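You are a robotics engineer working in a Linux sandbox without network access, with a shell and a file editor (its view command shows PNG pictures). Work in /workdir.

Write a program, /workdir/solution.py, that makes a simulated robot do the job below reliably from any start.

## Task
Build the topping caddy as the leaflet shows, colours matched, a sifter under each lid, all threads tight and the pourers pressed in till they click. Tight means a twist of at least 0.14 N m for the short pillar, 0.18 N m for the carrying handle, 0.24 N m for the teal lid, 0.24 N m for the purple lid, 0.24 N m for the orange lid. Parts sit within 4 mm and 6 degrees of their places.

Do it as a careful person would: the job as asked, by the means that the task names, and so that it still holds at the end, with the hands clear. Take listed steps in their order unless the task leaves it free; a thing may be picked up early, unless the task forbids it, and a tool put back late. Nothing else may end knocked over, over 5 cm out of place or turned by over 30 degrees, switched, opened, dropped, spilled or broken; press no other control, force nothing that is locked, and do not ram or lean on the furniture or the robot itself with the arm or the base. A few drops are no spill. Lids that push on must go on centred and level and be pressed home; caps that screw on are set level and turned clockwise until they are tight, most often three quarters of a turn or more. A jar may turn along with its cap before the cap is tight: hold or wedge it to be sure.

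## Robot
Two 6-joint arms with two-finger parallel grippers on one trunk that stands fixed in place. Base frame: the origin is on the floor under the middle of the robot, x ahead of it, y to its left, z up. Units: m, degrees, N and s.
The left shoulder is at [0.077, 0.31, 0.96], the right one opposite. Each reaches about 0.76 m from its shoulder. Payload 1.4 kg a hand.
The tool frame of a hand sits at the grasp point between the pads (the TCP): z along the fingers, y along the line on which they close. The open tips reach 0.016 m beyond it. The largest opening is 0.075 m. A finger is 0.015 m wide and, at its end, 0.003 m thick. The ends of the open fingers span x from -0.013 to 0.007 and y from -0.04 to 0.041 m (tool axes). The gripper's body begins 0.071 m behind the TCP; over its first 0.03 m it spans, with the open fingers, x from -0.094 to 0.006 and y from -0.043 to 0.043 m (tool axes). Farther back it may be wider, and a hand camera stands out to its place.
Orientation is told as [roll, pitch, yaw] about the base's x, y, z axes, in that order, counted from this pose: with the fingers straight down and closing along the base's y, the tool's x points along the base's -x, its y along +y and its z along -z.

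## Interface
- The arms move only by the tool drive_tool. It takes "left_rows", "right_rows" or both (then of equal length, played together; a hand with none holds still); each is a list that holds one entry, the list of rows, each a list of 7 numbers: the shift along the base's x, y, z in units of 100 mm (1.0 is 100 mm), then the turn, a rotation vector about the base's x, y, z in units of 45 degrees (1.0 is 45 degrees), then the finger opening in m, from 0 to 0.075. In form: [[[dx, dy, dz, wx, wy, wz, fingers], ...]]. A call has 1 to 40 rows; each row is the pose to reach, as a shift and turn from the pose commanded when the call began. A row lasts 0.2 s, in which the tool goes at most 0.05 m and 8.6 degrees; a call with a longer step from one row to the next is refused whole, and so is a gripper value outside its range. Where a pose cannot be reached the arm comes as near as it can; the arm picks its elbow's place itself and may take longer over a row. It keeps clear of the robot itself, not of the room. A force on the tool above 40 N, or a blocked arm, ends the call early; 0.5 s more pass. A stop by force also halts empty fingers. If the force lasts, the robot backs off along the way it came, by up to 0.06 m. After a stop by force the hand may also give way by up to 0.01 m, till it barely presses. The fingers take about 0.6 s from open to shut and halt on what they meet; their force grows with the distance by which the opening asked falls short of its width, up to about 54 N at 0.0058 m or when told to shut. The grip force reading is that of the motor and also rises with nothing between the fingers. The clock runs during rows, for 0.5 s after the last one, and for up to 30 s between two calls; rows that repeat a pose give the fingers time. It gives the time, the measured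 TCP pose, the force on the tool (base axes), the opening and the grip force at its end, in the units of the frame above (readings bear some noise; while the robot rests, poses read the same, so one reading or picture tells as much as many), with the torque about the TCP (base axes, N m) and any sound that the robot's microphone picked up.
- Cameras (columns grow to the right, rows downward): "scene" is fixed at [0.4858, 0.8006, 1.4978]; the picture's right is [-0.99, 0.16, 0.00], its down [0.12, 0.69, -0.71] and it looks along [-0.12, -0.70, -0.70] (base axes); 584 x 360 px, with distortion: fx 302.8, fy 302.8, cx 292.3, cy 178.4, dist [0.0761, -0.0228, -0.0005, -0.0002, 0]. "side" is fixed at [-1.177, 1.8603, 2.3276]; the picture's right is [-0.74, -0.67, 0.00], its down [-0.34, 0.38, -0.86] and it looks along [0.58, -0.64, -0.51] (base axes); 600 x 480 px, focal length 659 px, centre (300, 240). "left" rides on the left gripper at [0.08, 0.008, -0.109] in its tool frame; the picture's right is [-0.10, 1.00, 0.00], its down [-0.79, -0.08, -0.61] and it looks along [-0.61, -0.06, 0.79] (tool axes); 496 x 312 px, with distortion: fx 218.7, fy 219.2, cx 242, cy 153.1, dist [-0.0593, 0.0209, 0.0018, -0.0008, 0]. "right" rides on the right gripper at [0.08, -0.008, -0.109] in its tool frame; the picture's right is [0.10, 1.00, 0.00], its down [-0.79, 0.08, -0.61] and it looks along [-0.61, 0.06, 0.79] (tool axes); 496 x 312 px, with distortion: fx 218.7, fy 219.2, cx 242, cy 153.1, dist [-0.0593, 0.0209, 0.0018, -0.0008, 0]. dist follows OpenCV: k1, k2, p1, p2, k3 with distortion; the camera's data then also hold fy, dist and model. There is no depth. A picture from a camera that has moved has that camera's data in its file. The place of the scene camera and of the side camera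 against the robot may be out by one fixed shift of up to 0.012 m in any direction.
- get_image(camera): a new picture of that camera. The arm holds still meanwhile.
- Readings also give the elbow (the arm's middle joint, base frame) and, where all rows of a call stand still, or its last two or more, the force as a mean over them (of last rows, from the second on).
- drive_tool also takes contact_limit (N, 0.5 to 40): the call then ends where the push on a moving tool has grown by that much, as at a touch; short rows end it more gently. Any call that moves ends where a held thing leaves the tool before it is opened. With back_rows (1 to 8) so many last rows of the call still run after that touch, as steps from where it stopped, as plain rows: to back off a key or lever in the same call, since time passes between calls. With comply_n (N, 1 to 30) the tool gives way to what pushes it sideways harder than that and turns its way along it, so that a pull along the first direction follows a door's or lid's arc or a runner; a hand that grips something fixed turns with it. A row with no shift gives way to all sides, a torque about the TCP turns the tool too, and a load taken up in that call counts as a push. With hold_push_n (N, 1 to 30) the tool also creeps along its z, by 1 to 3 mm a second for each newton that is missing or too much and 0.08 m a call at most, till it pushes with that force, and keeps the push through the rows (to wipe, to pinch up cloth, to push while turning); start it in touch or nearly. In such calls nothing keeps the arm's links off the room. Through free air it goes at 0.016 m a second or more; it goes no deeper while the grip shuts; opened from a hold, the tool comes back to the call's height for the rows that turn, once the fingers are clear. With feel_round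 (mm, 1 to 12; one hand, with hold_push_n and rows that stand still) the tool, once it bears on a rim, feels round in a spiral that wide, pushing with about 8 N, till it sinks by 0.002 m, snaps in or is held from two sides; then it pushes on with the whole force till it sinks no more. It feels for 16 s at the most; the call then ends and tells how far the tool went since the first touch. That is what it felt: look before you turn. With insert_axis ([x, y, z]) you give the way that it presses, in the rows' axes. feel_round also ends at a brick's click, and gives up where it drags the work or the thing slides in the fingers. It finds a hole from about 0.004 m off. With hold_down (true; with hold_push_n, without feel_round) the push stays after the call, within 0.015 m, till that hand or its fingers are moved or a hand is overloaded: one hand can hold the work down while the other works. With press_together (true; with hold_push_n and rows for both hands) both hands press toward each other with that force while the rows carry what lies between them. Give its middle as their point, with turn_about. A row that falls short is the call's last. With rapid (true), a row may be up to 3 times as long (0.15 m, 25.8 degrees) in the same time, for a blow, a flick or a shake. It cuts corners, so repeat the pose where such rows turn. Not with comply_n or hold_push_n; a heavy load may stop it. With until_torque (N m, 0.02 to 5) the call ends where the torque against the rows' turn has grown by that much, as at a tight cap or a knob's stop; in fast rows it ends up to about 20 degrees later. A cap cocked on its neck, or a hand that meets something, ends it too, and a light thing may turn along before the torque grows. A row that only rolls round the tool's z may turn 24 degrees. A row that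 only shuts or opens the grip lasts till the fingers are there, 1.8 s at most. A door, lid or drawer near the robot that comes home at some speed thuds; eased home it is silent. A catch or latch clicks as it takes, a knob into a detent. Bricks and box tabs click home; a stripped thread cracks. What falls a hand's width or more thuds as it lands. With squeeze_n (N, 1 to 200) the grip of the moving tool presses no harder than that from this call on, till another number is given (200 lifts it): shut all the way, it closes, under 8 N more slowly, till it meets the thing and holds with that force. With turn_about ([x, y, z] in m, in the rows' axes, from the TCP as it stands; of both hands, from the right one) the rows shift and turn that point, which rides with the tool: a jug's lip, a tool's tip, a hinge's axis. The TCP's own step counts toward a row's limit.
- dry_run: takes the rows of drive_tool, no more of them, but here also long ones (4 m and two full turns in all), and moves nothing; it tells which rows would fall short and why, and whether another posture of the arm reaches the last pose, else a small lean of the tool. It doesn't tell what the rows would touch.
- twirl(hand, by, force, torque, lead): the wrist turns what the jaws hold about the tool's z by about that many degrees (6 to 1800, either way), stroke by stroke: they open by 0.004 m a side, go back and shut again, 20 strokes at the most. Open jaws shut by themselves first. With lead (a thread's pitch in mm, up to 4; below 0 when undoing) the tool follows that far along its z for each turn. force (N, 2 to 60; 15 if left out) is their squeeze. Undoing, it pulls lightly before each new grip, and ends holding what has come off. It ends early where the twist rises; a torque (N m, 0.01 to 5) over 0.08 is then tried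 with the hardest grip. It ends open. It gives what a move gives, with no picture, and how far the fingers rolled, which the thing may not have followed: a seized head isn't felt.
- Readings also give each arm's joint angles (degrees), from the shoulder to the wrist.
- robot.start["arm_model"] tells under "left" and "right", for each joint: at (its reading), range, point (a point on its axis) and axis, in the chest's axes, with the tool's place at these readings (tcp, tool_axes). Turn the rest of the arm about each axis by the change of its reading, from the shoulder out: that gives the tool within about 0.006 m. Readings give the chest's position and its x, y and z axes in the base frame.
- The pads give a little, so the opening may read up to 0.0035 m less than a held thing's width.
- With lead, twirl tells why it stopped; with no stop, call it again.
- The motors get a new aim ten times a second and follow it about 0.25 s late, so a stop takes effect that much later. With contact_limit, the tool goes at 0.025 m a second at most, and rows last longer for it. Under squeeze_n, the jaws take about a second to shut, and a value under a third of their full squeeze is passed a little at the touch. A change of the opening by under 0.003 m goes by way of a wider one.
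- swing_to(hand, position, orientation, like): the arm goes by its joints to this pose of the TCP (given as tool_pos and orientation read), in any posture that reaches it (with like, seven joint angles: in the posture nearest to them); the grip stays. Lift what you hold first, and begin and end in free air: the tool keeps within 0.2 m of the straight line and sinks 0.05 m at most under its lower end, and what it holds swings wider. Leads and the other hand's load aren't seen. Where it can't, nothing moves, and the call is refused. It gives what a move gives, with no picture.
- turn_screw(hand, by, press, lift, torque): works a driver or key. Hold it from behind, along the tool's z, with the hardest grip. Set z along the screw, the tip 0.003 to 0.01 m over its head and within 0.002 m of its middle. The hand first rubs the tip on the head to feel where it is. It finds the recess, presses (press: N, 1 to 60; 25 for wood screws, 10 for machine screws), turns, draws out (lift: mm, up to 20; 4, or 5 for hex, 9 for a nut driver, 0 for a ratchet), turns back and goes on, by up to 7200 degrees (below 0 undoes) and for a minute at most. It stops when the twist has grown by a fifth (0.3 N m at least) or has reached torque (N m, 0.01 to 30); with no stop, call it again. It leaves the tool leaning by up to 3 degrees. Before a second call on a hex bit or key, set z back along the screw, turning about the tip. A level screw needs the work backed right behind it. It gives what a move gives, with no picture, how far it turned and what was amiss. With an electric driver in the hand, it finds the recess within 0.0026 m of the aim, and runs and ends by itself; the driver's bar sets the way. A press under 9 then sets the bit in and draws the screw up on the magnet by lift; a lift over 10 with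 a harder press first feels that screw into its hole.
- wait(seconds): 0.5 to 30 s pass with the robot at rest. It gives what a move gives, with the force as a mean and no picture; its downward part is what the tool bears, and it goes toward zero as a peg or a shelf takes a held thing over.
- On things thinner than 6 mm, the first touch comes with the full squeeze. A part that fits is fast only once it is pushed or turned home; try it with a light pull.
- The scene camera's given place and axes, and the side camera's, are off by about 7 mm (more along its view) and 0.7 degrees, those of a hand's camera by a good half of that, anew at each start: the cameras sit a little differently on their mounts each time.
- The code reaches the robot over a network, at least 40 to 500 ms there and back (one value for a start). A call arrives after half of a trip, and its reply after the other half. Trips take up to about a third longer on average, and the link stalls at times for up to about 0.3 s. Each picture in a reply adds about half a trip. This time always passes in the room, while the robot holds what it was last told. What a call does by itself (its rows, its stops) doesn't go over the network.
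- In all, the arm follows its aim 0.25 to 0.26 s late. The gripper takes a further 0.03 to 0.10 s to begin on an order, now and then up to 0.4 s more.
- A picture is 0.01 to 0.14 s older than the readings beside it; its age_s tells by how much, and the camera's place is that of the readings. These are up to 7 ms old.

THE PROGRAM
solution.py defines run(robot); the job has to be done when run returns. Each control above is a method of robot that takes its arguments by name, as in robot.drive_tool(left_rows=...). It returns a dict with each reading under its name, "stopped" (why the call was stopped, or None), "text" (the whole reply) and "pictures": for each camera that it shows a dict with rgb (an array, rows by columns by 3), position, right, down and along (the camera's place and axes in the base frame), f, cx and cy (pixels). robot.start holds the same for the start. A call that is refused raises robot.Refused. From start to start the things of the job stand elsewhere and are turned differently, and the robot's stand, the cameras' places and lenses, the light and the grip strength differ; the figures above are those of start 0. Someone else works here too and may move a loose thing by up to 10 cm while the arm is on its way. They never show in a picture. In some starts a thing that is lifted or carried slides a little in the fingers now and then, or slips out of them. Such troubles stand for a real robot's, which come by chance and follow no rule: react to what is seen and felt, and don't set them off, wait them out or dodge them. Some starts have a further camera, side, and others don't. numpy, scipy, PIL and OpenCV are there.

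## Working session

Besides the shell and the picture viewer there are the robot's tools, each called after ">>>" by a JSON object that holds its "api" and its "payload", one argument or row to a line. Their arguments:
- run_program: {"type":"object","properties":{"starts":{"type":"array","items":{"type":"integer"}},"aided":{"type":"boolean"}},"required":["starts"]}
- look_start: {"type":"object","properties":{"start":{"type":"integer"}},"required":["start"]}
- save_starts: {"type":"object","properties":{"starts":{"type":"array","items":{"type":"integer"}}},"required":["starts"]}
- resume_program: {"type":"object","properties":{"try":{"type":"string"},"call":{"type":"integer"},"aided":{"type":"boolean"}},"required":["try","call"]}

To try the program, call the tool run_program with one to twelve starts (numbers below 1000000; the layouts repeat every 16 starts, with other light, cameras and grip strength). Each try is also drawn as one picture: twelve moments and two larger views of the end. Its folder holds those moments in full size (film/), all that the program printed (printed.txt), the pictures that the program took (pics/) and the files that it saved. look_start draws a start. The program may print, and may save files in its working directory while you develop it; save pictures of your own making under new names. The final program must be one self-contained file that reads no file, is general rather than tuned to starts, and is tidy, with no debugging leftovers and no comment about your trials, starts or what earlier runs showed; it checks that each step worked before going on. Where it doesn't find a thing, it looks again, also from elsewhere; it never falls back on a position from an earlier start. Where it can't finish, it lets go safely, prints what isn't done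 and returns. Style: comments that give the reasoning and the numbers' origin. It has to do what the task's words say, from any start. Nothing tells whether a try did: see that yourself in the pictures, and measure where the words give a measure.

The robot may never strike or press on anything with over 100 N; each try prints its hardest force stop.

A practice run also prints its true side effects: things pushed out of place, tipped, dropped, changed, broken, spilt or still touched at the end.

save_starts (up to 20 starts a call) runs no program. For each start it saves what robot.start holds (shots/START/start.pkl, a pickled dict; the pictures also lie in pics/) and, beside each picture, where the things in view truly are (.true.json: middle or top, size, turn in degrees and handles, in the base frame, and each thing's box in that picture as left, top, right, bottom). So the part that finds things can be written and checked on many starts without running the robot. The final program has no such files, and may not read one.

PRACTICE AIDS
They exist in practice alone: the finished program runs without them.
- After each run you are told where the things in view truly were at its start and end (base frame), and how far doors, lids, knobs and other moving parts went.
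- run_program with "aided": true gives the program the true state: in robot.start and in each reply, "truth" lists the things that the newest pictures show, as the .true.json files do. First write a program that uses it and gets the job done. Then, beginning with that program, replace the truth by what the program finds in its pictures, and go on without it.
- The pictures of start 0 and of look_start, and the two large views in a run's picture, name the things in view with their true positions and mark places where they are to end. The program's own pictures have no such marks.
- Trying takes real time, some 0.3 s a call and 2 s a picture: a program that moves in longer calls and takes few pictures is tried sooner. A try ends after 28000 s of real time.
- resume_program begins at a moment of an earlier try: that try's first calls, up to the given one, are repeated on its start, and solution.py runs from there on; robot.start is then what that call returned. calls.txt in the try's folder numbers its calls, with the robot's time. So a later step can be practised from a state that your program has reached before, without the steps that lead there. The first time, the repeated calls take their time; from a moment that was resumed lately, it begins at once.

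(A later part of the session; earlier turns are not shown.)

```bash
cd /workdir/src; cat e_view.py
```

```text
# -------------------------------------------------------------------- vision

# Hue (degrees), its tolerance and the least saturation of each paint, after white balance.
PAINTS = {'yellow': (44.5, 7, 0.50), 'red': (5, 9, 0.50), 'green': (97, 25, 0.30), 'orange': (23, 7, 0.58),
          'purple': (292, 25, 0.28), 'teal': (181, 20, 0.32), 'wood': (30, 7, 0.28), 'rim': (30, 9, 0.28)}
HOLE, DULL = MATERIALS.index('hole'), MATERIALS.index('dull')
# Paint turns grey where it shines, and steel mirrors anything. Where a part is well expected, such
# pixels count this much; in a search they would let too much pass.
GLOSS = 0.6


def ramp(x, zero, one):
    return np.clip((x - zero) / (one - zero), 0, 1)


def sample(image, uv):
    """Bilinear values of an image at pixel positions of shape (m, n, 2)."""
    pieces = np.array_split(uv.astype(np.float32), uv.shape[1] // 30000 + 1, 1)     # remap's size limit
    return np.hstack([cv2.remap(image, p, None, cv2.INTER_LINEAR, borderMode=cv2.BORDER_REPLICATE) for p in pieces])


class Fit:
    """A model laid on a picture: how it had to be nudged, and how much of its outline agreed."""

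    def __init__(self, nudge=None, before=None, after=None, matched=0, shown=0, tint=0.0):
        self.nudge, self.before, self.after, self.matched, self.shown = nudge, before, after, matched, shown
        self.share = matched / max(shown, 1)
        self.tint = tint        # the share that agreed in its colour too

    def surprise(self):
        """The nudge, in standard deviations of what was expected."""
        return np.sqrt(self.nudge @ np.linalg.solve(self.before, self.nudge))


class View:
    """One picture, with the means to fit the parts' outlines to it."""

    def __init__(self, picture, camera, whites):
        self.camera = camera
        self.focal = np.array([picture['f'], picture['fy']])
        self.centre = np.array([picture['cx'], picture['cy']])
        self.lens = np.array(picture['dist'], float)
        rgb = picture['rgb'].astype(np.float32)
        self.size = np.array(rgb.shape[1::-1])
        # The bright, pale pixels are mostly the white bench. `whites` gathers them over a camera's pictures.
        value = rgb.max(2)
        pale = (rgb.min(2) > 0.7 * value) & (value > np.percentile(value, 75))
        if pale.mean() > 0.05 or not whites:
            whites.append(np.median(rgb[pale], 0))
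        self.rgb = rgb / np.median(whites, 0).astype(np.float32)
        self.soft = cv2.GaussianBlur(self.rgb, (0, 0), 1.2)
        self.hsv = cv2.split(cv2.cvtColor(cv2.GaussianBlur(self.rgb, (0, 0), 0.6), cv2.COLOR_RGB2HSV))
        # How much darker a pixel is than what lies round it, where that is so in every direction.
        grey = np.log(cv2.GaussianBlur(self.rgb.mean(2), (0, 0), 1.0) + 0.05)
        self.dip = np.min([cv2.morphologyEx(grey, cv2.MORPH_BLACKHAT, k.astype(np.uint8))
                           for k in (np.ones((1, 11)), np.ones((11, 1)), np.eye(9), np.eye(9)[::-1])], 0)
        self.maps = {}

    def likeness(self, material):
        """For each pixel, from 0 to 1, how well it could be that material."""
        if material not in self.maps:
            hue, saturation, value = self.hsv
            if material in PAINTS:
                middle, tolerance, least = PAINTS[material]
                like = ramp(np.abs(wrap(hue - middle, 360)), 1.6 * tolerance, 0.7 * tolerance)
                like *= ramp(saturation, least - 0.12, least) * ramp(value, 0.05, 0.12)
                if material == 'wood':
                    like *= ramp(saturation, 0.68, 0.56)
            elif material == 'steel':
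                like = ramp(saturation, 0.5, 0.3) * ramp(value, 0.3, 0.45)
            elif material == 'dull':
                like = np.zeros_like(hue)
            elif material == 'hole':
                like = ramp(self.dip, 0.01, 0.08) * ramp(cv2.GaussianBlur(saturation, (0, 0), 2), 0.45, 0.3)
            else:
                like = ramp(saturation, 0.4, 0.25) * ramp(value, 0.62, 0.45)
            self.maps[material] = like.astype(np.float32)
        return self.maps[material]

    def like_at(self, material, uv, gloss=0.0):
        like = np.zeros(uv.shape[:2], np.float32)
        for m in np.unique(material):
            name, at = MATERIALS[m], uv[material == m]
            shiny = ramp(sample(self.hsv[1], at), 0.5, 0.3) if name in OILS + SPICES else name in ('steel', 'dull')
            like[material == m] = np.maximum(sample(self.likeness(name), at), gloss * shiny)
        return like

    def pixels(self, P):
        """Where points in the room (..., 3) show, and which of them are in the picture."""
        C = self.camera.world()
        Q = (P - C[:3, 3]) @ C[:3, :3]
        xy = Q[..., :2] / np.maximum(Q[..., 2:], 1e-3)
        r2 = np.minimum((xy ** 2).sum(-1, keepdims=True), 4)
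        k1, k2, p1, p2, k3 = self.lens
        gain, tangential = 1 + r2 * (k1 + r2 * (k2 + r2 * k3)), np.array([p2, p1])
        uv = self.centre + self.focal * (xy * (gain + 2 * xy @ tangential[:, None]) + tangential * r2)
        return uv, (Q[..., 2] > 0.02) & (r2[..., 0] < 4) & ((uv > 3) & (uv < self.size - 4)).all(-1)

    def project(self, P):
        """As `pixels`, with the derivatives of the pixels by the points in between."""
        uv, inside = self.pixels(P)
        return uv, np.stack([self.pixels(P + 1e-5 * axis)[0] - uv for axis in (X, Y, Z)], 2) / 1e-5, inside

    def rays(self, step):
        """A grid of pixels and their directions in the room."""
        uv = np.mgrid[2:self.size[0] - 2:step, 2:self.size[1] - 2:step].reshape(2, -1).T.astype(float)
        xy = cv2.undistortPoints((uv - self.centre)[:, None] / self.focal, np.eye(3), self.lens)[:, 0]
        return uv, unit(np.c_[xy, np.ones(len(xy))]) @ self.camera.world()[:3, :3].T

    def edge_score(self, at, normal, material, gloss=0.0):
        """From 0 to 1, how well the pixels `at` (n, m, 2) could be the edge of that material (n)."""
        inner, outer = at - 2 * normal, at + 2 * normal
        contrast = np.linalg.norm(sample(self.soft, inner) - sample(self.soft, outer), axis=2)
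        score = contrast / (contrast + 0.15) * self.like_at(material, inner, gloss)
        if (material == HOLE).any():
            score[material == HOLE] = 3 * sample(self.likeness('hole'), at[material == HOLE])
        return score * ((at > 0) & (at < self.size)).all(2)

    def guesses(self, shape, foot, free, screens):
        """Rough poses, best first, at which a part could stand. `free` tells where there is room for it."""
        eye = self.camera.world()[:3, 3]
        uv, rays = self.rays(5 if shape.radius > 0.1 else 1 if shape is SIFTER else 2)
        P = eye + rays * (foot + shape.anchor - eye[2]) / np.minimum(rays[:, 2:], -0.2)
        like = self.likeness(shape.material)
        if shape.material == 'steel':       # as pale as the bench, but not as even
            like = like * (cv2.blur(np.abs(cv2.Laplacian(self.soft[..., 1], -1)), (9, 9)) > 0.004)
        near = np.linalg.norm(P - eye, axis=1) < 0.25 + 5 * shape.size       # farther off it is too small to be sure of
        keep = near & (rays[:, 2] < -0.3) & (sample(like if shape is SIFTER else cv2.blur(like, (5, 5)), uv[None])[0] > 0.4)
        keep[keep] = free(P[keep]) & ~hidden(screens, eye, P[keep])
        P = P[keep] - Z * shape.anchor
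        if not len(P):
            return []
        score, yaw = (self.probe_scores if shape.probes else self.round_scores)(shape, P)
        found = []
        while len(found) < 4 and score.max() > (0.55 if shape.probes else 0.2):
            i = np.argmax(score)
            found.append(upright(P[i], yaw[i]))
            score[np.linalg.norm(P - P[i], axis=1) < min(0.8 * shape.radius, 0.03)] = 0
        return found

    def probe_scores(self, shape, P):
        """Scores each place by the colours at the shape's probes, for the best of all turns."""
        yaws = np.arange(0, shape.symmetry, 7.5 * DEG)
        score = np.zeros((len(yaws), len(P)))
        for point, material, wanted in shape.probes:
            uv, inside = self.pixels(P + np.array([rot(Z * a) @ point for a in yaws])[:, None])
            score += inside * (1 - np.abs(wanted - sample(self.likeness(material), uv))) / len(shape.probes)
        return score.max(0), yaws[score.argmax(0)]

    def round_scores(self, shape, P):
        """Scores each place by the outline, which for a round part depends on the distance alone."""
        eye = self.camera.world()[:3, 3]
        far, yaw = np.hypot(*(P - eye)[:, :2].T), np.arctan2(*(P - eye)[:, 1::-1].T)
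        score, ring = np.zeros(len(P)), np.round(far / 0.04)
        for r in np.unique(ring):
            i = ring == r
            edges = shape.edges(np.array([-far[i].mean(), 0, eye[2] - P[0, 2]]))
            keep = np.flatnonzero(edges[3] != DULL)
            points, _, outward, material = (a[keep[::len(keep) // 36 + 1]] for a in edges)
            if not len(points):
                continue
            c, s = np.cos(yaw[i])[:, None], np.sin(yaw[i])[:, None]
            at, beyond = (self.pixels(P[i] + Q[:, None, :1] * (c * X + s * Y) + Q[:, None, 1:2] * (c * Y - s * X)
                                      + Q[:, None, 2:] * Z)[0] for Q in (points, points + 1e-3 * outward))
            score[i] = self.edge_score(at, unit(beyond - at), material).mean(0)
        return score, yaw

    def outline(self, edges, T, screens, gloss=0.0):
        """The visible edge samples of a model at pose T: pixels, normals, motion per nudge, materials."""
        P, tangent, outward, material = edges(apply(inverse(T), self.camera.world()[:3, 3]))
        P = apply(T, P)
        uv, slope, keep = self.project(P)
        keep &= (material != DULL) | (gloss > 0)
        keep[keep] = ~hidden(screens, self.camera.world()[:3, 3], P[keep])
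        along = np.einsum('nij,nj->ni', slope, tangent @ T[:3, :3].T)
        # Samples that crowd closer than 2.5 pixels would only repeat each other.
        density = np.minimum(1, np.linalg.norm(along, axis=1) * EDGE_STEP / 2.5)
        keep &= np.diff(np.floor(np.cumsum(density)), prepend=0) > 0
        P, uv, slope, along, outward = P[keep], uv[keep], slope[keep], unit(along[keep]), outward[keep]
        normal = along[:, ::-1] * [1, -1]
        normal *= np.sign(np.einsum('ni,nij,nj->n', normal, slope, outward @ T[:3, :3].T))[:, None]
        motion = np.concatenate([slope, np.cross((P - T[:3, 3])[:, None], slope)], 2)
        self.points = apply(inverse(T), P), tangent[keep]  # DEV
        return uv, normal, motion, material[keep]

    def search(self, outline, cov, gloss):
        """The likeliest nudge within `cov`, by random trials that close in on the best so far."""
        pick = slice(None, None, len(outline[0]) // 120 + 1)
        uv, normal, motion, material = (a[pick] for a in outline)
        root = np.linalg.cholesky(cov)
        random = np.random.default_rng(0)
        best = np.zeros(6)
        for count, width in ((1500, 1.3), (400, 0.6), (300, 0.35), (200, 0.2), (200, 0.1)):
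            trials = best + width * random.normal(size=(count, 6)) * (np.arange(count) > 0)[:, None]
            at = uv[:, None] + np.einsum('nij,mj->nmi', motion @ root, trials)
            score = self.edge_score(at, normal[:, None], material, gloss).mean(0)
            best = trials[np.argmax(score - 0.002 * (trials ** 2).sum(1))]
        return root @ best

    def edge_offsets(self, outline, reach, gloss=0.0):
        """For each sample, how far along its normal the picture's edge lies, and how clear that is."""
        uv, normal, _, material = outline
        s = np.arange(-reach - 2.5, reach + 2.6, 0.5)
        at = uv[:, None] + s[:, None] * normal[:, None]
        along = normal[:, None, ::-1] * [1, -1]
        colours = sum(sample(self.rgb, at + k * along) for k in (-0.8, 0, 0.8)) / 3
        step = np.linalg.norm(colours[:, 4:] - colours[:, :-4], axis=2)[:, 2:-2]
        like, dots = self.like_at(material, at[:, 1:-9], gloss), material == HOLE
        if dots.any():      # for these it is the darkest place that counts
            dark = -cv2.GaussianBlur(colours[dots].mean(2), (0, 0), 2, sigmaY=0.01)[:, 4:-4]
            step[dots], like[dots] = 0.3 + dark - dark.min(1, keepdims=True), sample(self.likeness('hole'), at[dots, 5:-5])
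        before, here, after = step[:, :-2], step[:, 1:-1], step[:, 2:]
        s = s[5:-5]
        clear = (here >= before) & (here > after) & (here > 0.035)
        clear = clear * here / (here + 0.12) * like
        i, k = np.arange(len(uv)), np.argmax(clear * np.exp(-0.5 * (1.3 * s / reach) ** 2), 1)
        peak = 0.5 * (before - after)[i, k] / np.minimum((before - 2 * here + after)[i, k], -1e-6)
        return s[k] + 0.5 * np.clip(peak, -1, 1), clear[i, k]

    def bias(self, T, size):
        """Shading and rounded corners bias any one view. An outline is off by a quarter pixel, and the model
        by 0.3 mm; the distance, which follows from the size in the picture, suffers most (6 mm for a lid)."""
        ray = T[:3, 3] - self.camera.world()[:3, 3]
        across = 0.001 * length(ray)
        scale = (0.3 * MM + across) / size * (1 + (40 * MM / size) ** 2)
        cov = np.diag(np.square([across] * 3 + [scale / 2] * 3))
        cov[:3, :3] += np.outer(ray, ray) * scale ** 2
        return cov

    def fit(self, edges, size, T, cov, screens, gloss=0.0):
        """Lays a model on the picture. T is where it is expected, `cov` how far that may be off."""
        cov = cov + self.bias(T, size)
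        outline = self.outline(edges, T, screens, gloss)
        if len(outline[0]) < 10:
            return Fit()
        across = np.einsum('ni,nij->nj', outline[1], outline[2])
        wide = np.sqrt(((across @ cov) * across).sum(1).mean()) > 1.2       # pixels
        starts = [self.search(outline, cov, gloss)] if wide else []
        if gloss or not wide:
            starts.append(np.zeros(6))
        fits = [self.refine(edges, T, cov, screens, gloss, start) for start in starts]
        return max(fits, key=lambda fit: fit.share - min(0.015 * fit.surprise() ** 2, 0.12) if fit.shown else -1)

    def refine(self, edges, T, cov, screens, gloss, start):
        """Draws the model, nudged by `start`, to the nearest edges in the picture."""
        d = np.r_[start, 0]     # the nudge, and a swelling of the whole outline in pixels
        prior = np.linalg.inv(np.pad(cov, (0, 1)) + np.diag([0] * 6 + [0.15 ** 2]))
        for reach in (4, 2.5, 2):
            uv, normal, motion, material = outline = self.outline(edges, nudged(T, d), screens, gloss)
            if len(uv) < 10:
                return Fit()
            offset, clear = self.edge_offsets(outline, reach, gloss)
            dots = (material == HOLE) & ((material == HOLE).sum() >= 16)
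            # A sifter's dots are sure, while its outline comes and goes. An edge is good to 0.3 pixels.
            trust = np.where(dots == dots.any(), clear, 0.3 * clear) / 0.3 ** 2
            A = np.c_[np.einsum('ni,nij->nj', normal, motion), np.ones(len(uv))]
            target = offset + A[:, :6] @ d[:6]
            for scale in (reach / 2, reach / 3, reach / 4, reach / 4):
                weight = trust / (1 + ((target - A @ d) / scale) ** 2) ** 2
                information = prior + (A.T * weight) @ A
                d = np.linalg.solve(information, (A.T * weight) @ target)
        matched = (np.abs(target - A @ d) < 1) & (clear > 0.12)
        tinted = matched & (dots | (self.like_at(material, (uv - 4 * normal)[:, None])[:, 0] > 0.3))
        if dots.any() and (not gloss or matched[dots].mean() > matched.mean()):
            matched, tinted = matched[dots], tinted[dots]
        return Fit(d[:6], cov, np.linalg.inv(information)[:6, :6], int(matched.sum()), len(matched), tinted.mean())


def hidden(screens, eye, P):
    """Which points lie behind one of the screens: (solid, inverse pose, centre, size, margin)."""
    out = np.zeros(len(P), bool)
    ray = P - eye
    for solid, back, centre, size, margin in screens:
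        t = np.clip(ray @ (centre - eye) / (ray ** 2).sum(1), 0, 1)
        near = ~out & (((eye + t[:, None] * ray - centre) ** 2).sum(1) < (size + margin) ** 2)
        if near.any():
            out[near] = solid.hides(apply(back, eye), apply(back, P[near]), margin)
    return out
```

```bash
cd /workdir/src; cat f_bench.py
```

```text
# --------------------------------------------------------------------- bench

RACK_FLOOR = TABLE + 6 * MM
RACK = Shape('rack', 140, 20, None, 0, [box((-136, 136), (-21, 21), (0, 20))], 180)
LEAFLET = Hull([(x, y, z) for y in (40, 600) for x, z in ((735, 740), (1000, 740), (885, 1040), (1000, 1040))], 100)
LOOSE = spread(25, 0.3, 0.2, 12)    # a part at rest whose place is not known yet


class Bench:
    """What is known of the parts and the arms, kept up to date by looking."""

    def __init__(self, robot):
        self.robot, self.belief = robot, Belief()
        self.arms = self.left, self.right = [Arm(self.belief, side, robot.start) for side in ('left', 'right')]

        def parts(kind, colours, shape, foot=TABLE):
            return {c: Part(self.belief, f'{c} {kind}', shape(c), foot) for c in colours}

        self.base, self.plate = Part(self.belief, 'base', BASE), Part(self.belief, 'plate', PLATE)
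        self.pillar, self.handle = Part(self.belief, 'pillar', PILLAR), Part(self.belief, 'handle', HANDLE, RACK_FLOOR)
        self.cruets, self.pourers = parts('cruet', OILS, cruet_shape), parts('pourer', OILS, pourer_shape, RACK_FLOOR)
        self.shakers, self.lids = parts('shaker', SPICES, shaker_shape), parts('lid', SPICES, lid_shape)
        self.sifters = [Part(self.belief, f'sifter {i}', SIFTER) for i in (1, 2, 3)]
        self.rack = Part(self.belief, 'rack', RACK)
        self.trial = Frame(self.belief, None, pose(), np.zeros(6))
        # Large and clear things come first: once found, they cannot be mistaken for the others.
        self.parts = [self.base, self.plate, *self.cruets.values(), *self.shakers.values(), self.handle,
                      *self.lids.values(), *self.pourers.values(), *self.sifters, self.pillar]

    def other(self, arm):
        return self.right if arm is self.left else self.left

    def things(self):
        return [p for p in self.parts + [self.rack] if p.bottom().known]

    def family(self, part):
        """A part and all that is built on it."""
        return [part] + [p for child in self.parts if child.parent is part for p in self.family(child)]

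    def missing(self):
        return [p for p in self.parts if not p.known]

    def covariance(self, frame, other):
        J = frame.relative_jacobian(other)
        return J @ self.belief.cov @ J.T

    def screens(self, arm):
        """All that may hide something from this arm's camera, by its owner."""
        def screen(solid, T, margin):
            return solid, inverse(T), apply(T, solid.centre), solid.size, margin

        screens = {p: [screen(p.shape, p.world(), 0.7 * MM)] for p in self.things()}
        for hand in self.arms:
            margin = (1.5 if hand is arm else 4) * MM
            screens[hand] = [screen(s, hand.world() @ T, margin) for s, T in hand_solids(hand.side, hand.width)
                             if hand is not arm or s is not CAMERA_HULL]
        return screens

    def snap(self, arm):
        picture = self.robot.get_image(camera=arm.side)['pictures'][arm.side]
        arm.note_picture(picture)
        view = View(picture, arm.camera, arm.whites)
        view.screens = self.screens(arm)
        return view

    def lay_on(self, view, part, gloss):
        """Fits a part's outline to the picture, without believing it yet."""
        screens = [s for owner, group in view.screens.items() if owner is not part for s in group]
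        return view.fit(part.shape.edges, part.shape.size, part.world(), self.covariance(part, view.camera), screens, gloss)

    def believe(self, view, frame, fit):
        self.belief.correct(frame.relative_jacobian(view.camera), fit.before, fit.nudge, fit.after)
        view.screens = self.screens(view.camera.parent)

    def measure_mount(self, arm, view):
        """The fingers are a known shape at a known place, so they tell how the camera sits."""
        edges = finger_edges(arm.width)
        fit = view.fit(lambda eye: edges, 0.1, arm.world(), self.covariance(arm, arm.camera), [])
        if fit.share > 0.6:
            self.believe(view, arm, fit)

    def measure(self, view, part):
        """True if the part is where it was expected, False if it is not, None if the picture cannot tell."""
        # Until a second sighting has confirmed it, a part has to show its true colours.
        gloss, enough = (GLOSS, 0.66) if part.sightings > 1 else (0.0, part.shape.sure - 0.15)

        def agrees():
            return fit.share > enough and fit.tint > 0.15 and fit.surprise() < 5

        fit = self.lay_on(view, part, gloss)
        if agrees() and length(fit.nudge[3:5]) > 1.5 * DEG:
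            # The filter is linear: after a large step it must start again from where it has got to.
            self.believe(view, part, Fit(fit.nudge, fit.before, fit.before))
            fit = self.lay_on(view, part, gloss)
        self.note('measure', view, part, fit)  # DEV
        if fit.shown < 15:
            return None
        if agrees():
            self.believe(view, part, fit)
            return True
        return None if enough - 0.1 < fit.share < enough and fit.surprise() < 5 else False

    def floors(self, part):
        """The heights at which a part may stand, each with a test of the places that have room for it there."""
        def gaps(P, things):
            return np.min([np.ones(len(P))] + [p.shape.footprint(apply(inverse(p.world()), P)) for p in things if p is not part], 0)

        def free(P, but=None):
            return ((P[:, 0] > 0.27) & (P[:, 0] < 0.81) & (np.abs(P[:, 1]) < 0.65) & (LEAFLET.distance(P) > 20 * MM)
                    & (gaps(P, [p for p in self.things() if p.parent is None and p is not but]) > min(part.shape.radius, 0.08) - 8 * MM))

        if part.foot == RACK_FLOOR:
            yield RACK_FLOOR, lambda P: free(P, self.rack) & ((gaps(P, [self.rack]) < 5 * MM) | (not self.rack.known))
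        if part.foot == TABLE or self.rack.known:
            yield TABLE, free
        if part.sightings and part.bottom() is not self.base and self.base.known:     # it may have fallen on the caddy
            deck = self.plate if self.plate.seat else self.base
            yield (deck.world()[2, 3] + deck.shape.anchor,
                   lambda P: (gaps(P, [deck]) <= 0) & (gaps(P, set(self.family(self.base)) - {self.base, deck}) > part.shape.radius / 2))

    def find(self, view, part):
        """Searches the whole picture for a part that stands somewhere on the bench."""
        shape, best = part.shape, None
        screens = [s for owner, group in view.screens.items() if owner is not part for s in group]
        turns = (-20 * DEG, 0, 20 * DEG) if shape is PILLAR else (0,)
        for guess in [T for foot, free in self.floors(part) for T in view.guesses(shape, foot, free, screens)]:
            # The guess is a place in the picture, so it is the camera's height and tilt that are in doubt.
            self.trial.put(None, guess, LOOSE)
            cov = self.covariance(self.trial, view.camera)
            ray = unit(guess[:3, 3] + Z * shape.anchor - view.camera.world()[:3, 3])
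            H = np.c_[np.eye(3) - np.outer(ray, ray), np.zeros((3, 3))]
            cov -= cov @ H.T @ np.linalg.solve(H @ cov @ H.T + (0.002 + shape.radius / 25) ** 2 * np.eye(3), H @ cov)
            for turn in turns:
                T = turned(guess, guess[:3, 3], Z * turn)
                fit = view.fit(shape.edges, shape.size, T, cov, screens)
                whole = len(view.outline(shape.edges, T, [])[0])
                self.note('guess', view, part, fit, T)  # DEV
                if (fit.share > shape.sure and fit.matched > max(20, 0 if shape is SIFTER else 0.4 * whole)
                        and (not best or fit.share > best[0].share)):
                    best = fit, T
        if best:
            part.put(None, best[1], LOOSE)
            part.sightings, part.misses = 1, 0
            self.believe_found(view, part, best[0])
        return bool(best)

    def place_rack(self):
        """The rack is fixed, and runs under the four parts that stand in it."""
        racked = [self.handle, *self.pourers.values()]
        if not self.rack.known and all(p.known and p.sightings > 1 for p in racked):
            P = np.array([p.world()[:3, 3] for p in racked])
            run = np.linalg.svd(P - P.mean(0))[2][0]
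            self.rack.put(None, upright(np.r_[P.mean(0)[:2], TABLE], np.arctan2(run[1], run[0])), np.zeros(6))
            self.rack.known = True

    def believe_found(self, view, part, fit):
        """The fit began from a narrower guess than the filter's: only what the picture added counts."""
        added = np.linalg.inv(fit.after) - np.linalg.inv(fit.before)
        before = self.covariance(part, view.camera) + view.bias(part.world(), part.shape.size)
        after = np.linalg.inv(np.linalg.inv(before) + added)
        part.known = True
        self.believe(view, part, Fit(after @ np.linalg.solve(fit.after, fit.nudge), before, after))

    def lookalikes(self, part):
        """The larger parts of which a piece could be taken for this one."""
        larger = [self.base] + [jars[c] for jars, tops in ((self.cruets, self.pourers), (self.shakers, self.lids))
                                for c in tops if tops[c] is part]
        return [p for p in larger if p is not part]

    def look(self, arm, chief=()):
        """Takes a picture and brings all in it up to date. Gives what `measure` told of each part.
        The `chief` parts come last, when the others have told where the camera is."""
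        view = self.snap(arm)
        if not arm.held and np.trace(self.covariance(arm, arm.camera)[:3, :3]) > (0.3 * MM) ** 2:
            self.measure_mount(arm, view)
        seen = {}
        for part in sorted((p for p in self.parts if p.bottom().known), key=lambda p: p in chief):
            if part in chief or view.pixels(part.middle())[1] and length(part.middle() - view.camera.world()[:3, 3]) < 0.5:
                seen[part] = self.measure(view, part)
        for part, verdict in seen.items():
            verdict = any(seen.get(p) for p in self.family(part)) or verdict
            if verdict is not None:
                part.sightings, part.misses = part.sightings + verdict, 0 if verdict else part.misses + 1
            if part.parent is None and part.misses > min(part.sightings - 1, 2):
                part.known = False      # it was moved, or something else was taken for it
        for part in self.missing():
            if all(p.known for p in self.lookalikes(part)) and self.find(view, part):
                seen[part] = True
        self.place_rack()
        self.note('look', view, seen)  # DEV
        return seen

    def note(self, *what):  # DEV
        pass  # DEV
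```

```bash
cd /workdir/src; cat g_motion.py
```

```text
# -------------------------------------------------------------------- motion

MARGIN = 18 * MM            # kept on free moves: the arm trails its rows and cuts their corners
ROW = 0.2                   # seconds that a row lasts
FAR = 40 * MM               # clearances beyond this are not worked out
SWEEP = np.array([0.5, 0.45, 0.4, 0.25, 0.2, 0.14])     # m that the hand moves per radian of each joint
LINKS = [(1, 2, 0.040), (2, 3, 0.038), (3, 4, 0.042)]   # from joint, to joint, half thickness
# A way may pass these points, counted (outward, to the left, up) from its start, its middle and its end.
DETOURS = np.array([*product((0, -0.04, -0.09, -0.16), (0,), (0, 0.03, 0.06, 0.1, 0.15, 0.21, 0.28)),
                    *product((0, -0.06), (-0.035, 0.035), (0.01, 0.05))])[1:]
SHELF = box((-150, 150), (-500, 500), (700, 915), 100)     # the arms stand on it


class Trouble(Exception):
    """A step did not go as it should."""


class NoWay(Trouble):
    """An arm cannot get there."""


def ease(n):
    """n fractions up to 1 that start and end gently."""
    t = np.arange(1, n + 1) / n
    return (t + t * t * (3 - 2 * t)) / 2


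def between(A, B, fractions):
    d = difference(B, A)
    return np.array([nudged(A, d * t) for t in fractions])


class Mover(Bench):
    """Moves the arms by their true poses, round all that is known to be in the way."""

    snaps = 0       # how many the microphone has picked up

    def call(self, control, **arguments):
        try:
            reply = getattr(self.robot, control)(**arguments)
        except self.robot.Refused as refusal:
            raise Trouble(f'the robot refused a move: {refusal}') from None
        for arm in self.arms:
            arm.read(reply)
        self.snaps += any(line.startswith('heard') and 'snap' in line for line in reply['text'].split('\n'))
        return reply

    def clearance(self, arm, q, width=None, ignore=(), support=None):
        """For postures q (n, 6), the least distance of arm, hand and load from all else.
        The fingertips may come close to `support`, on which the part that they are to hold stands."""
        T, joints = arm.chain(np.asarray(q))
        groups = [apply(place, solid.skin) for solid, place in hand_solids(arm.side, arm.aim if width is None else width)]
        tips = (0, len(FINGER_HULLS)) if support else ()
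        things = [p for p in self.things() if p not in ignore]
        groups += [apply(inverse(arm.world()) @ p.world(), p.shape.skin) for p in things if p.carrier() is arm]
        things = [p for p in things if p.carrier() is not arm]
        obstacles = [(p.shape, p.world()) for p in things]
        other = self.other(arm)
        if other not in ignore:
            obstacles += [(solid, other.world() @ place) for solid, place in hand_solids(other.side, other.width)]
        obstacles += [(SHELF, pose())] + [(LEAFLET, pose())] * (LEAFLET not in ignore)
        # As long as a part is not found, it may stand anywhere.
        floor = max([TABLE] + [p.world()[2, 3] + p.shape.height if p.parent else p.foot + p.shape.height
                               for p in self.parts if not p.bottom().known])
        least = np.full(len(T), FAR)
        centres = np.array([apply(place, solid.centre) for solid, place in obstacles])
        sizes = np.array([solid.size for solid, _ in obstacles])
        for k, P in enumerate(groups):
            if k not in tips:
                least = np.minimum(least, (T[:, 2, :3] @ P.T).min(1) + T[:, 2, 3] - floor)
            middle = P.mean(0)
            reach = np.linalg.norm(P - middle, axis=1).max()
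            near = np.linalg.norm((T[:, :3, :3] @ middle + T[:, :3, 3])[:, None] - centres, axis=2) - sizes - reach < FAR
            if k in tips and support in things:
                near[:, things.index(support)] = False
            for j in np.flatnonzero(near.any(0)):
                solid, place = obstacles[j]
                i = np.flatnonzero(near[:, j])
                M = inverse(place) @ T[i]
                i, M = (a[solid.distance(M[:, :3, :3] @ middle + M[:, :3, 3]) - reach < least[i]] for a in (i, M))
                if len(i):
                    Q = P @ M[:, :3, :3].transpose(0, 2, 1) + M[:, None, :3, 3]
                    least[i] = np.minimum(least[i], solid.distance(Q.reshape(-1, 3)).reshape(len(i), -1).min(1))
        balls, radii = link_balls(joints)
        for solid, place in obstacles[:-2]:
            gap = solid.distance(apply(inverse(place), balls.reshape(-1, 3))).reshape(len(T), -1) - radii
            least = np.minimum(least, gap.min(1))
        if other not in ignore:
            theirs = link_balls(other.chain(other.posture())[1])[0]
            mine = np.concatenate([balls, (T @ [-0.044, 0, -0.09, 1])[:, None, :3]], 1)
            least = np.minimum(least, np.linalg.norm(mine[:, :, None] - theirs, axis=3).min((1, 2)) - 0.11)
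        return least

    def route(self, arm, goal, ignore, margin):
        """Postures to pass on the way to `goal`: the shortest safe way over some DETOURS."""
        ends = np.array([arm.posture(), goal])
        spare = np.minimum(self.clearance(arm, ends, ignore=ignore), margin)
        slack = np.clip(spare / 4, 1.5 * MM, 4 * MM)
        stops = [shifted(T, rot(Z * arm.bearing(T[:3, 3])) @ way) for T in arm.chain(np.vstack([ends, ends.mean(0)]))[0] for way in DETOURS]
        q = arm.solve(stops)
        q = q[arm.room(q) > 2 * DEG]
        q = np.vstack([ends, q[self.clearance(arm, q, ignore=ignore) > min(spare - slack)]])
        cost = np.linalg.norm((q[:, None] - q) * SWEEP, axis=2)
        cost = cost + 0.02 * (cost > 0)
        checked = set()
        for _ in range(250):
            distance, before = dijkstra(cost, indices=1, return_predecessors=True)
            if np.isinf(distance[0]):
                break
            way = [0]
            while way[-1] != 1:
                way.append(before[way[-1]])
            for a, b in zip(way, way[1:]):
                if (a, b) not in checked:
                    n = int(cost[a, b] / 0.012) + 2
                    along = q[a] + np.linspace(0, 1, n)[:, None] * (q[b] - q[a])
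                    # Near its ends a way may be as tight as they are.
                    gone = np.linalg.norm((along[:, None] - ends) * SWEEP, axis=2)
                    need = np.minimum(margin, (spare - slack + 0.06 * gone).min(1))
                    tight = self.clearance(arm, along, ignore=ignore) < need
                    if tight.any():
                        cost[a, b] = cost[b, a] = 0
                        for node, bad in ((a, tight[0]), (b, tight[-1])):
                            if bad:
                                cost[node], cost[:, node] = 0, 0
                        break
                    checked.add((a, b))
            else:
                return list(q[way])
        return []

    def drive(self, arm, postures, widths=None, wrench=None, **options):
        """Sends true postures as rows. Without a `wrench` to exert the hand is in free air, and its sag is learned."""
        reply = self.send(arm, arm.commands(np.asarray(postures), np.zeros(6) if wrench is None else wrench), widths, **options)
        if wrench is None and not reply['stopped']:
            # A move ends half a millimetre off at random, so only part of a small miss is put down to sag.
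            miss = arm.strain()
            arm.sag = arm.sag + miss - 0.5 * np.clip(miss, -0.25 * DEG, 0.25 * DEG)
        return reply

    def glide(self, arm, T, speed=0.06, **options):
        """A straight move to the tool pose T, at about `speed` (m/s)."""
        d = difference(T, arm.world())
        n = int(max(length(d[:3]), 0.12 * length(d[3:])) / (speed * ROW)) + 1
        return self.drive(arm, arm.solve(between(arm.world(), T, np.r_[ease(n), 1])), **options)

    def settle(self, arm, T, tolerance=1.2 * MM):
        """Brings the tool to T in free air. Friction leaves each move a little short, so it takes a few."""
        for _ in range(3):
            d = difference(T, arm.world())
            self.note('settle', arm, d)  # DEV
            if length(d[:3]) < tolerance and length(d[3:]) < tolerance / 0.1:
                break
            self.glide(arm, T)

    def send(self, arm, commands, widths=None, **options):
        """Sends commanded poses as rows; a step too long for one row is split."""
        rows, last = [], arm.command
        for T, width in zip(commands, np.broadcast_to(arm.aim if widths is None else widths, len(commands))):
            d = difference(T, last)
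            n = int(max(length(d[:3]) / 0.048, length(d[3:]) / (8.4 * DEG))) + 1
            rows += [(S, width) for S in between(last, T, np.arange(1, n + 1) / n)]
            last = T
        while rows:
            steps = np.array([difference(T, arm.command) for T, _ in rows[:40]])
            # Far round, the rotation vectors of two rows may differ by more than a row may turn.
            n = 1 + int(np.cumprod(np.linalg.norm(np.diff(steps[:, 3:], axis=0), axis=1) < 8.55 * DEG).sum())
            (poses, widths), rows = zip(*rows[:n]), rows[n:]
            numbers = np.c_[steps[:n] / np.repeat([0.1, 45 * DEG], 3), widths]
            reply = self.call('drive_tool', **{arm.side + '_rows': [numbers.round(6).tolist()]}, **options)
            arm.command, arm.aim = poses[-1], widths[-1]
            self.note('drive', arm, reply)  # DEV
            if reply['stopped']:
                arm.command, arm.sense = arm.reading, np.zeros(6)
                break
            if 'approached as far as the arm can' in reply['text']:      # the robot kept clear of itself
                arm.command = arm.commands(arm.posture()[None], np.zeros(6))[0]
                raise NoWay(f'the {arm.side} arm fell short of its aim')
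            arm.note_way(poses)
        self.check_grips()
        return reply

    def check_grips(self):
        """Fingers that have closed in have lost their part, which is then sought below them."""
        for arm in self.arms:
            part = arm.held
            if part and arm.width < arm.pinch - 6 * MM:
                arm.held, arm.load, part.seat, part.known = None, 0.0, None, False
                part.put(None, upright(np.r_[part.middle()[:2], TABLE], yaw_of(part.world())), LOOSE)
                raise Trouble(f'the {part.name} slipped out of the fingers')

    def travel(self, arm, T, width=None, ignore=(), shoo=True):
        """A free move to the tool pose T. With `shoo`, an idle other arm that bars the way is parked."""
        goal = arm.solve(T)
        if arm.room(goal) < 0:
            raise NoWay(f'out of the {arm.side} arm\'s reach')
        if width is not None:
            arm.aim = width
        way = self.route(arm, goal, ignore, MARGIN)
        if not way and shoo and not self.other(arm).held:
            self.park(self.other(arm), shoo=False)
            way = self.route(arm, goal, ignore, MARGIN)
        pace = 1 if way else 0.5        # a narrow way is taken slowly
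        way = way or self.route(arm, goal, ignore, MARGIN / 2)
        if not way:
            raise NoWay(f'no safe way for the {arm.side} arm')
        postures = []
        for a, b in zip(way, way[1:]):
            d = difference(*arm.chain(np.array([a, b]))[0])
            n = int(max(length(d[:3]) / 0.028, length(d[3:]) / (6 * DEG)) / pace) + 2
            postures += list(a + ease(n)[:, None] * (b - a))
        reply = self.drive(arm, postures + postures[-1:])
        if reply['stopped']:
            raise Trouble(f'the {arm.side} arm was stopped on its way: {reply["stopped"]}')

    def vantage(self, arm, point, far=0.28, heading=0.0, elevation=55 * DEG, ignore=(), radius=0.0):
        """A safe pose with a clear view of a point and of `radius` to each side of it, as near as may be to the
        wishes. Headings count from the arm's own."""
        options, costs = [], []
        for d, turn, lean, angle in product((0.16, 0.2, 0.24, 0.28, 0.33, 0.39), np.arange(-90, 91, 15) * DEG,
                                            np.arange(-10, 61, 10) * DEG, (13 * DEG, 20 * DEG)):
            # The camera sees past the fingers from 2 to 30 degrees ahead of the tool's z.
            T = hand_pose(point, arm.bearing(point) + turn, lean)
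            options.append(shifted(T, -T[:3, :3] @ (arm.mount[:3, 3] + d * np.array([-np.sin(angle), 0, np.cos(angle)]))))
            costs.append(((d - far) / 0.05) ** 2 + (wrap(turn - heading, np.pi) / 0.35) ** 2 + ((np.pi / 2 - lean - angle - elevation) / 0.2) ** 2
                         + (angle < 15 * DEG))
        options = np.array(options)[np.argsort(costs)]
        q = arm.solve(options)
        options, q = (a[arm.room(q) > 4 * DEG] for a in (options, q))
        screens = [s for owner, group in self.screens(arm).items() if owner is not arm and owner not in ignore for s in group]
        for i in range(0, len(q), 20):
            for T, gap in zip(options[i:i + 20], self.clearance(arm, q[i:i + 20])):
                points = point + np.outer([-radius, 0, radius], T[:3, 1])
                if gap > MARGIN + 5 * MM and not hidden(screens, (T @ arm.mount)[:3, 3], points).any():
                    return T
        raise NoWay(f'the {arm.side} camera cannot get a view')

    def look_at(self, arm, point, *wishes, **more):
        self.travel(arm, self.vantage(arm, np.asarray(point), *wishes, **more))
        return self.look(arm)

    def park(self, arm, shoo=True):
        """Draws a hand back to its own side, above the bench's edge."""
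        T = hand_pose([0.29, 0.40 * arm.sign, 0.97], 0.3 * arm.sign, 10 * DEG)
        if length(T[:3, 3] - arm.world()[:3, 3]) > 0.02:
            self.travel(arm, T, shoo=shoo)


def link_balls(joints):
    """An arm's links as rows of balls: their centres (..., n, 3) and radii."""
    t = np.linspace(0, 1, 6)[:, None]
    return (np.concatenate([joints[..., a, None, :] * (1 - t) + joints[..., b, None, :] * t for a, b, _ in LINKS], -2),
            np.repeat([radius for _, _, radius in LINKS], len(t)))
```

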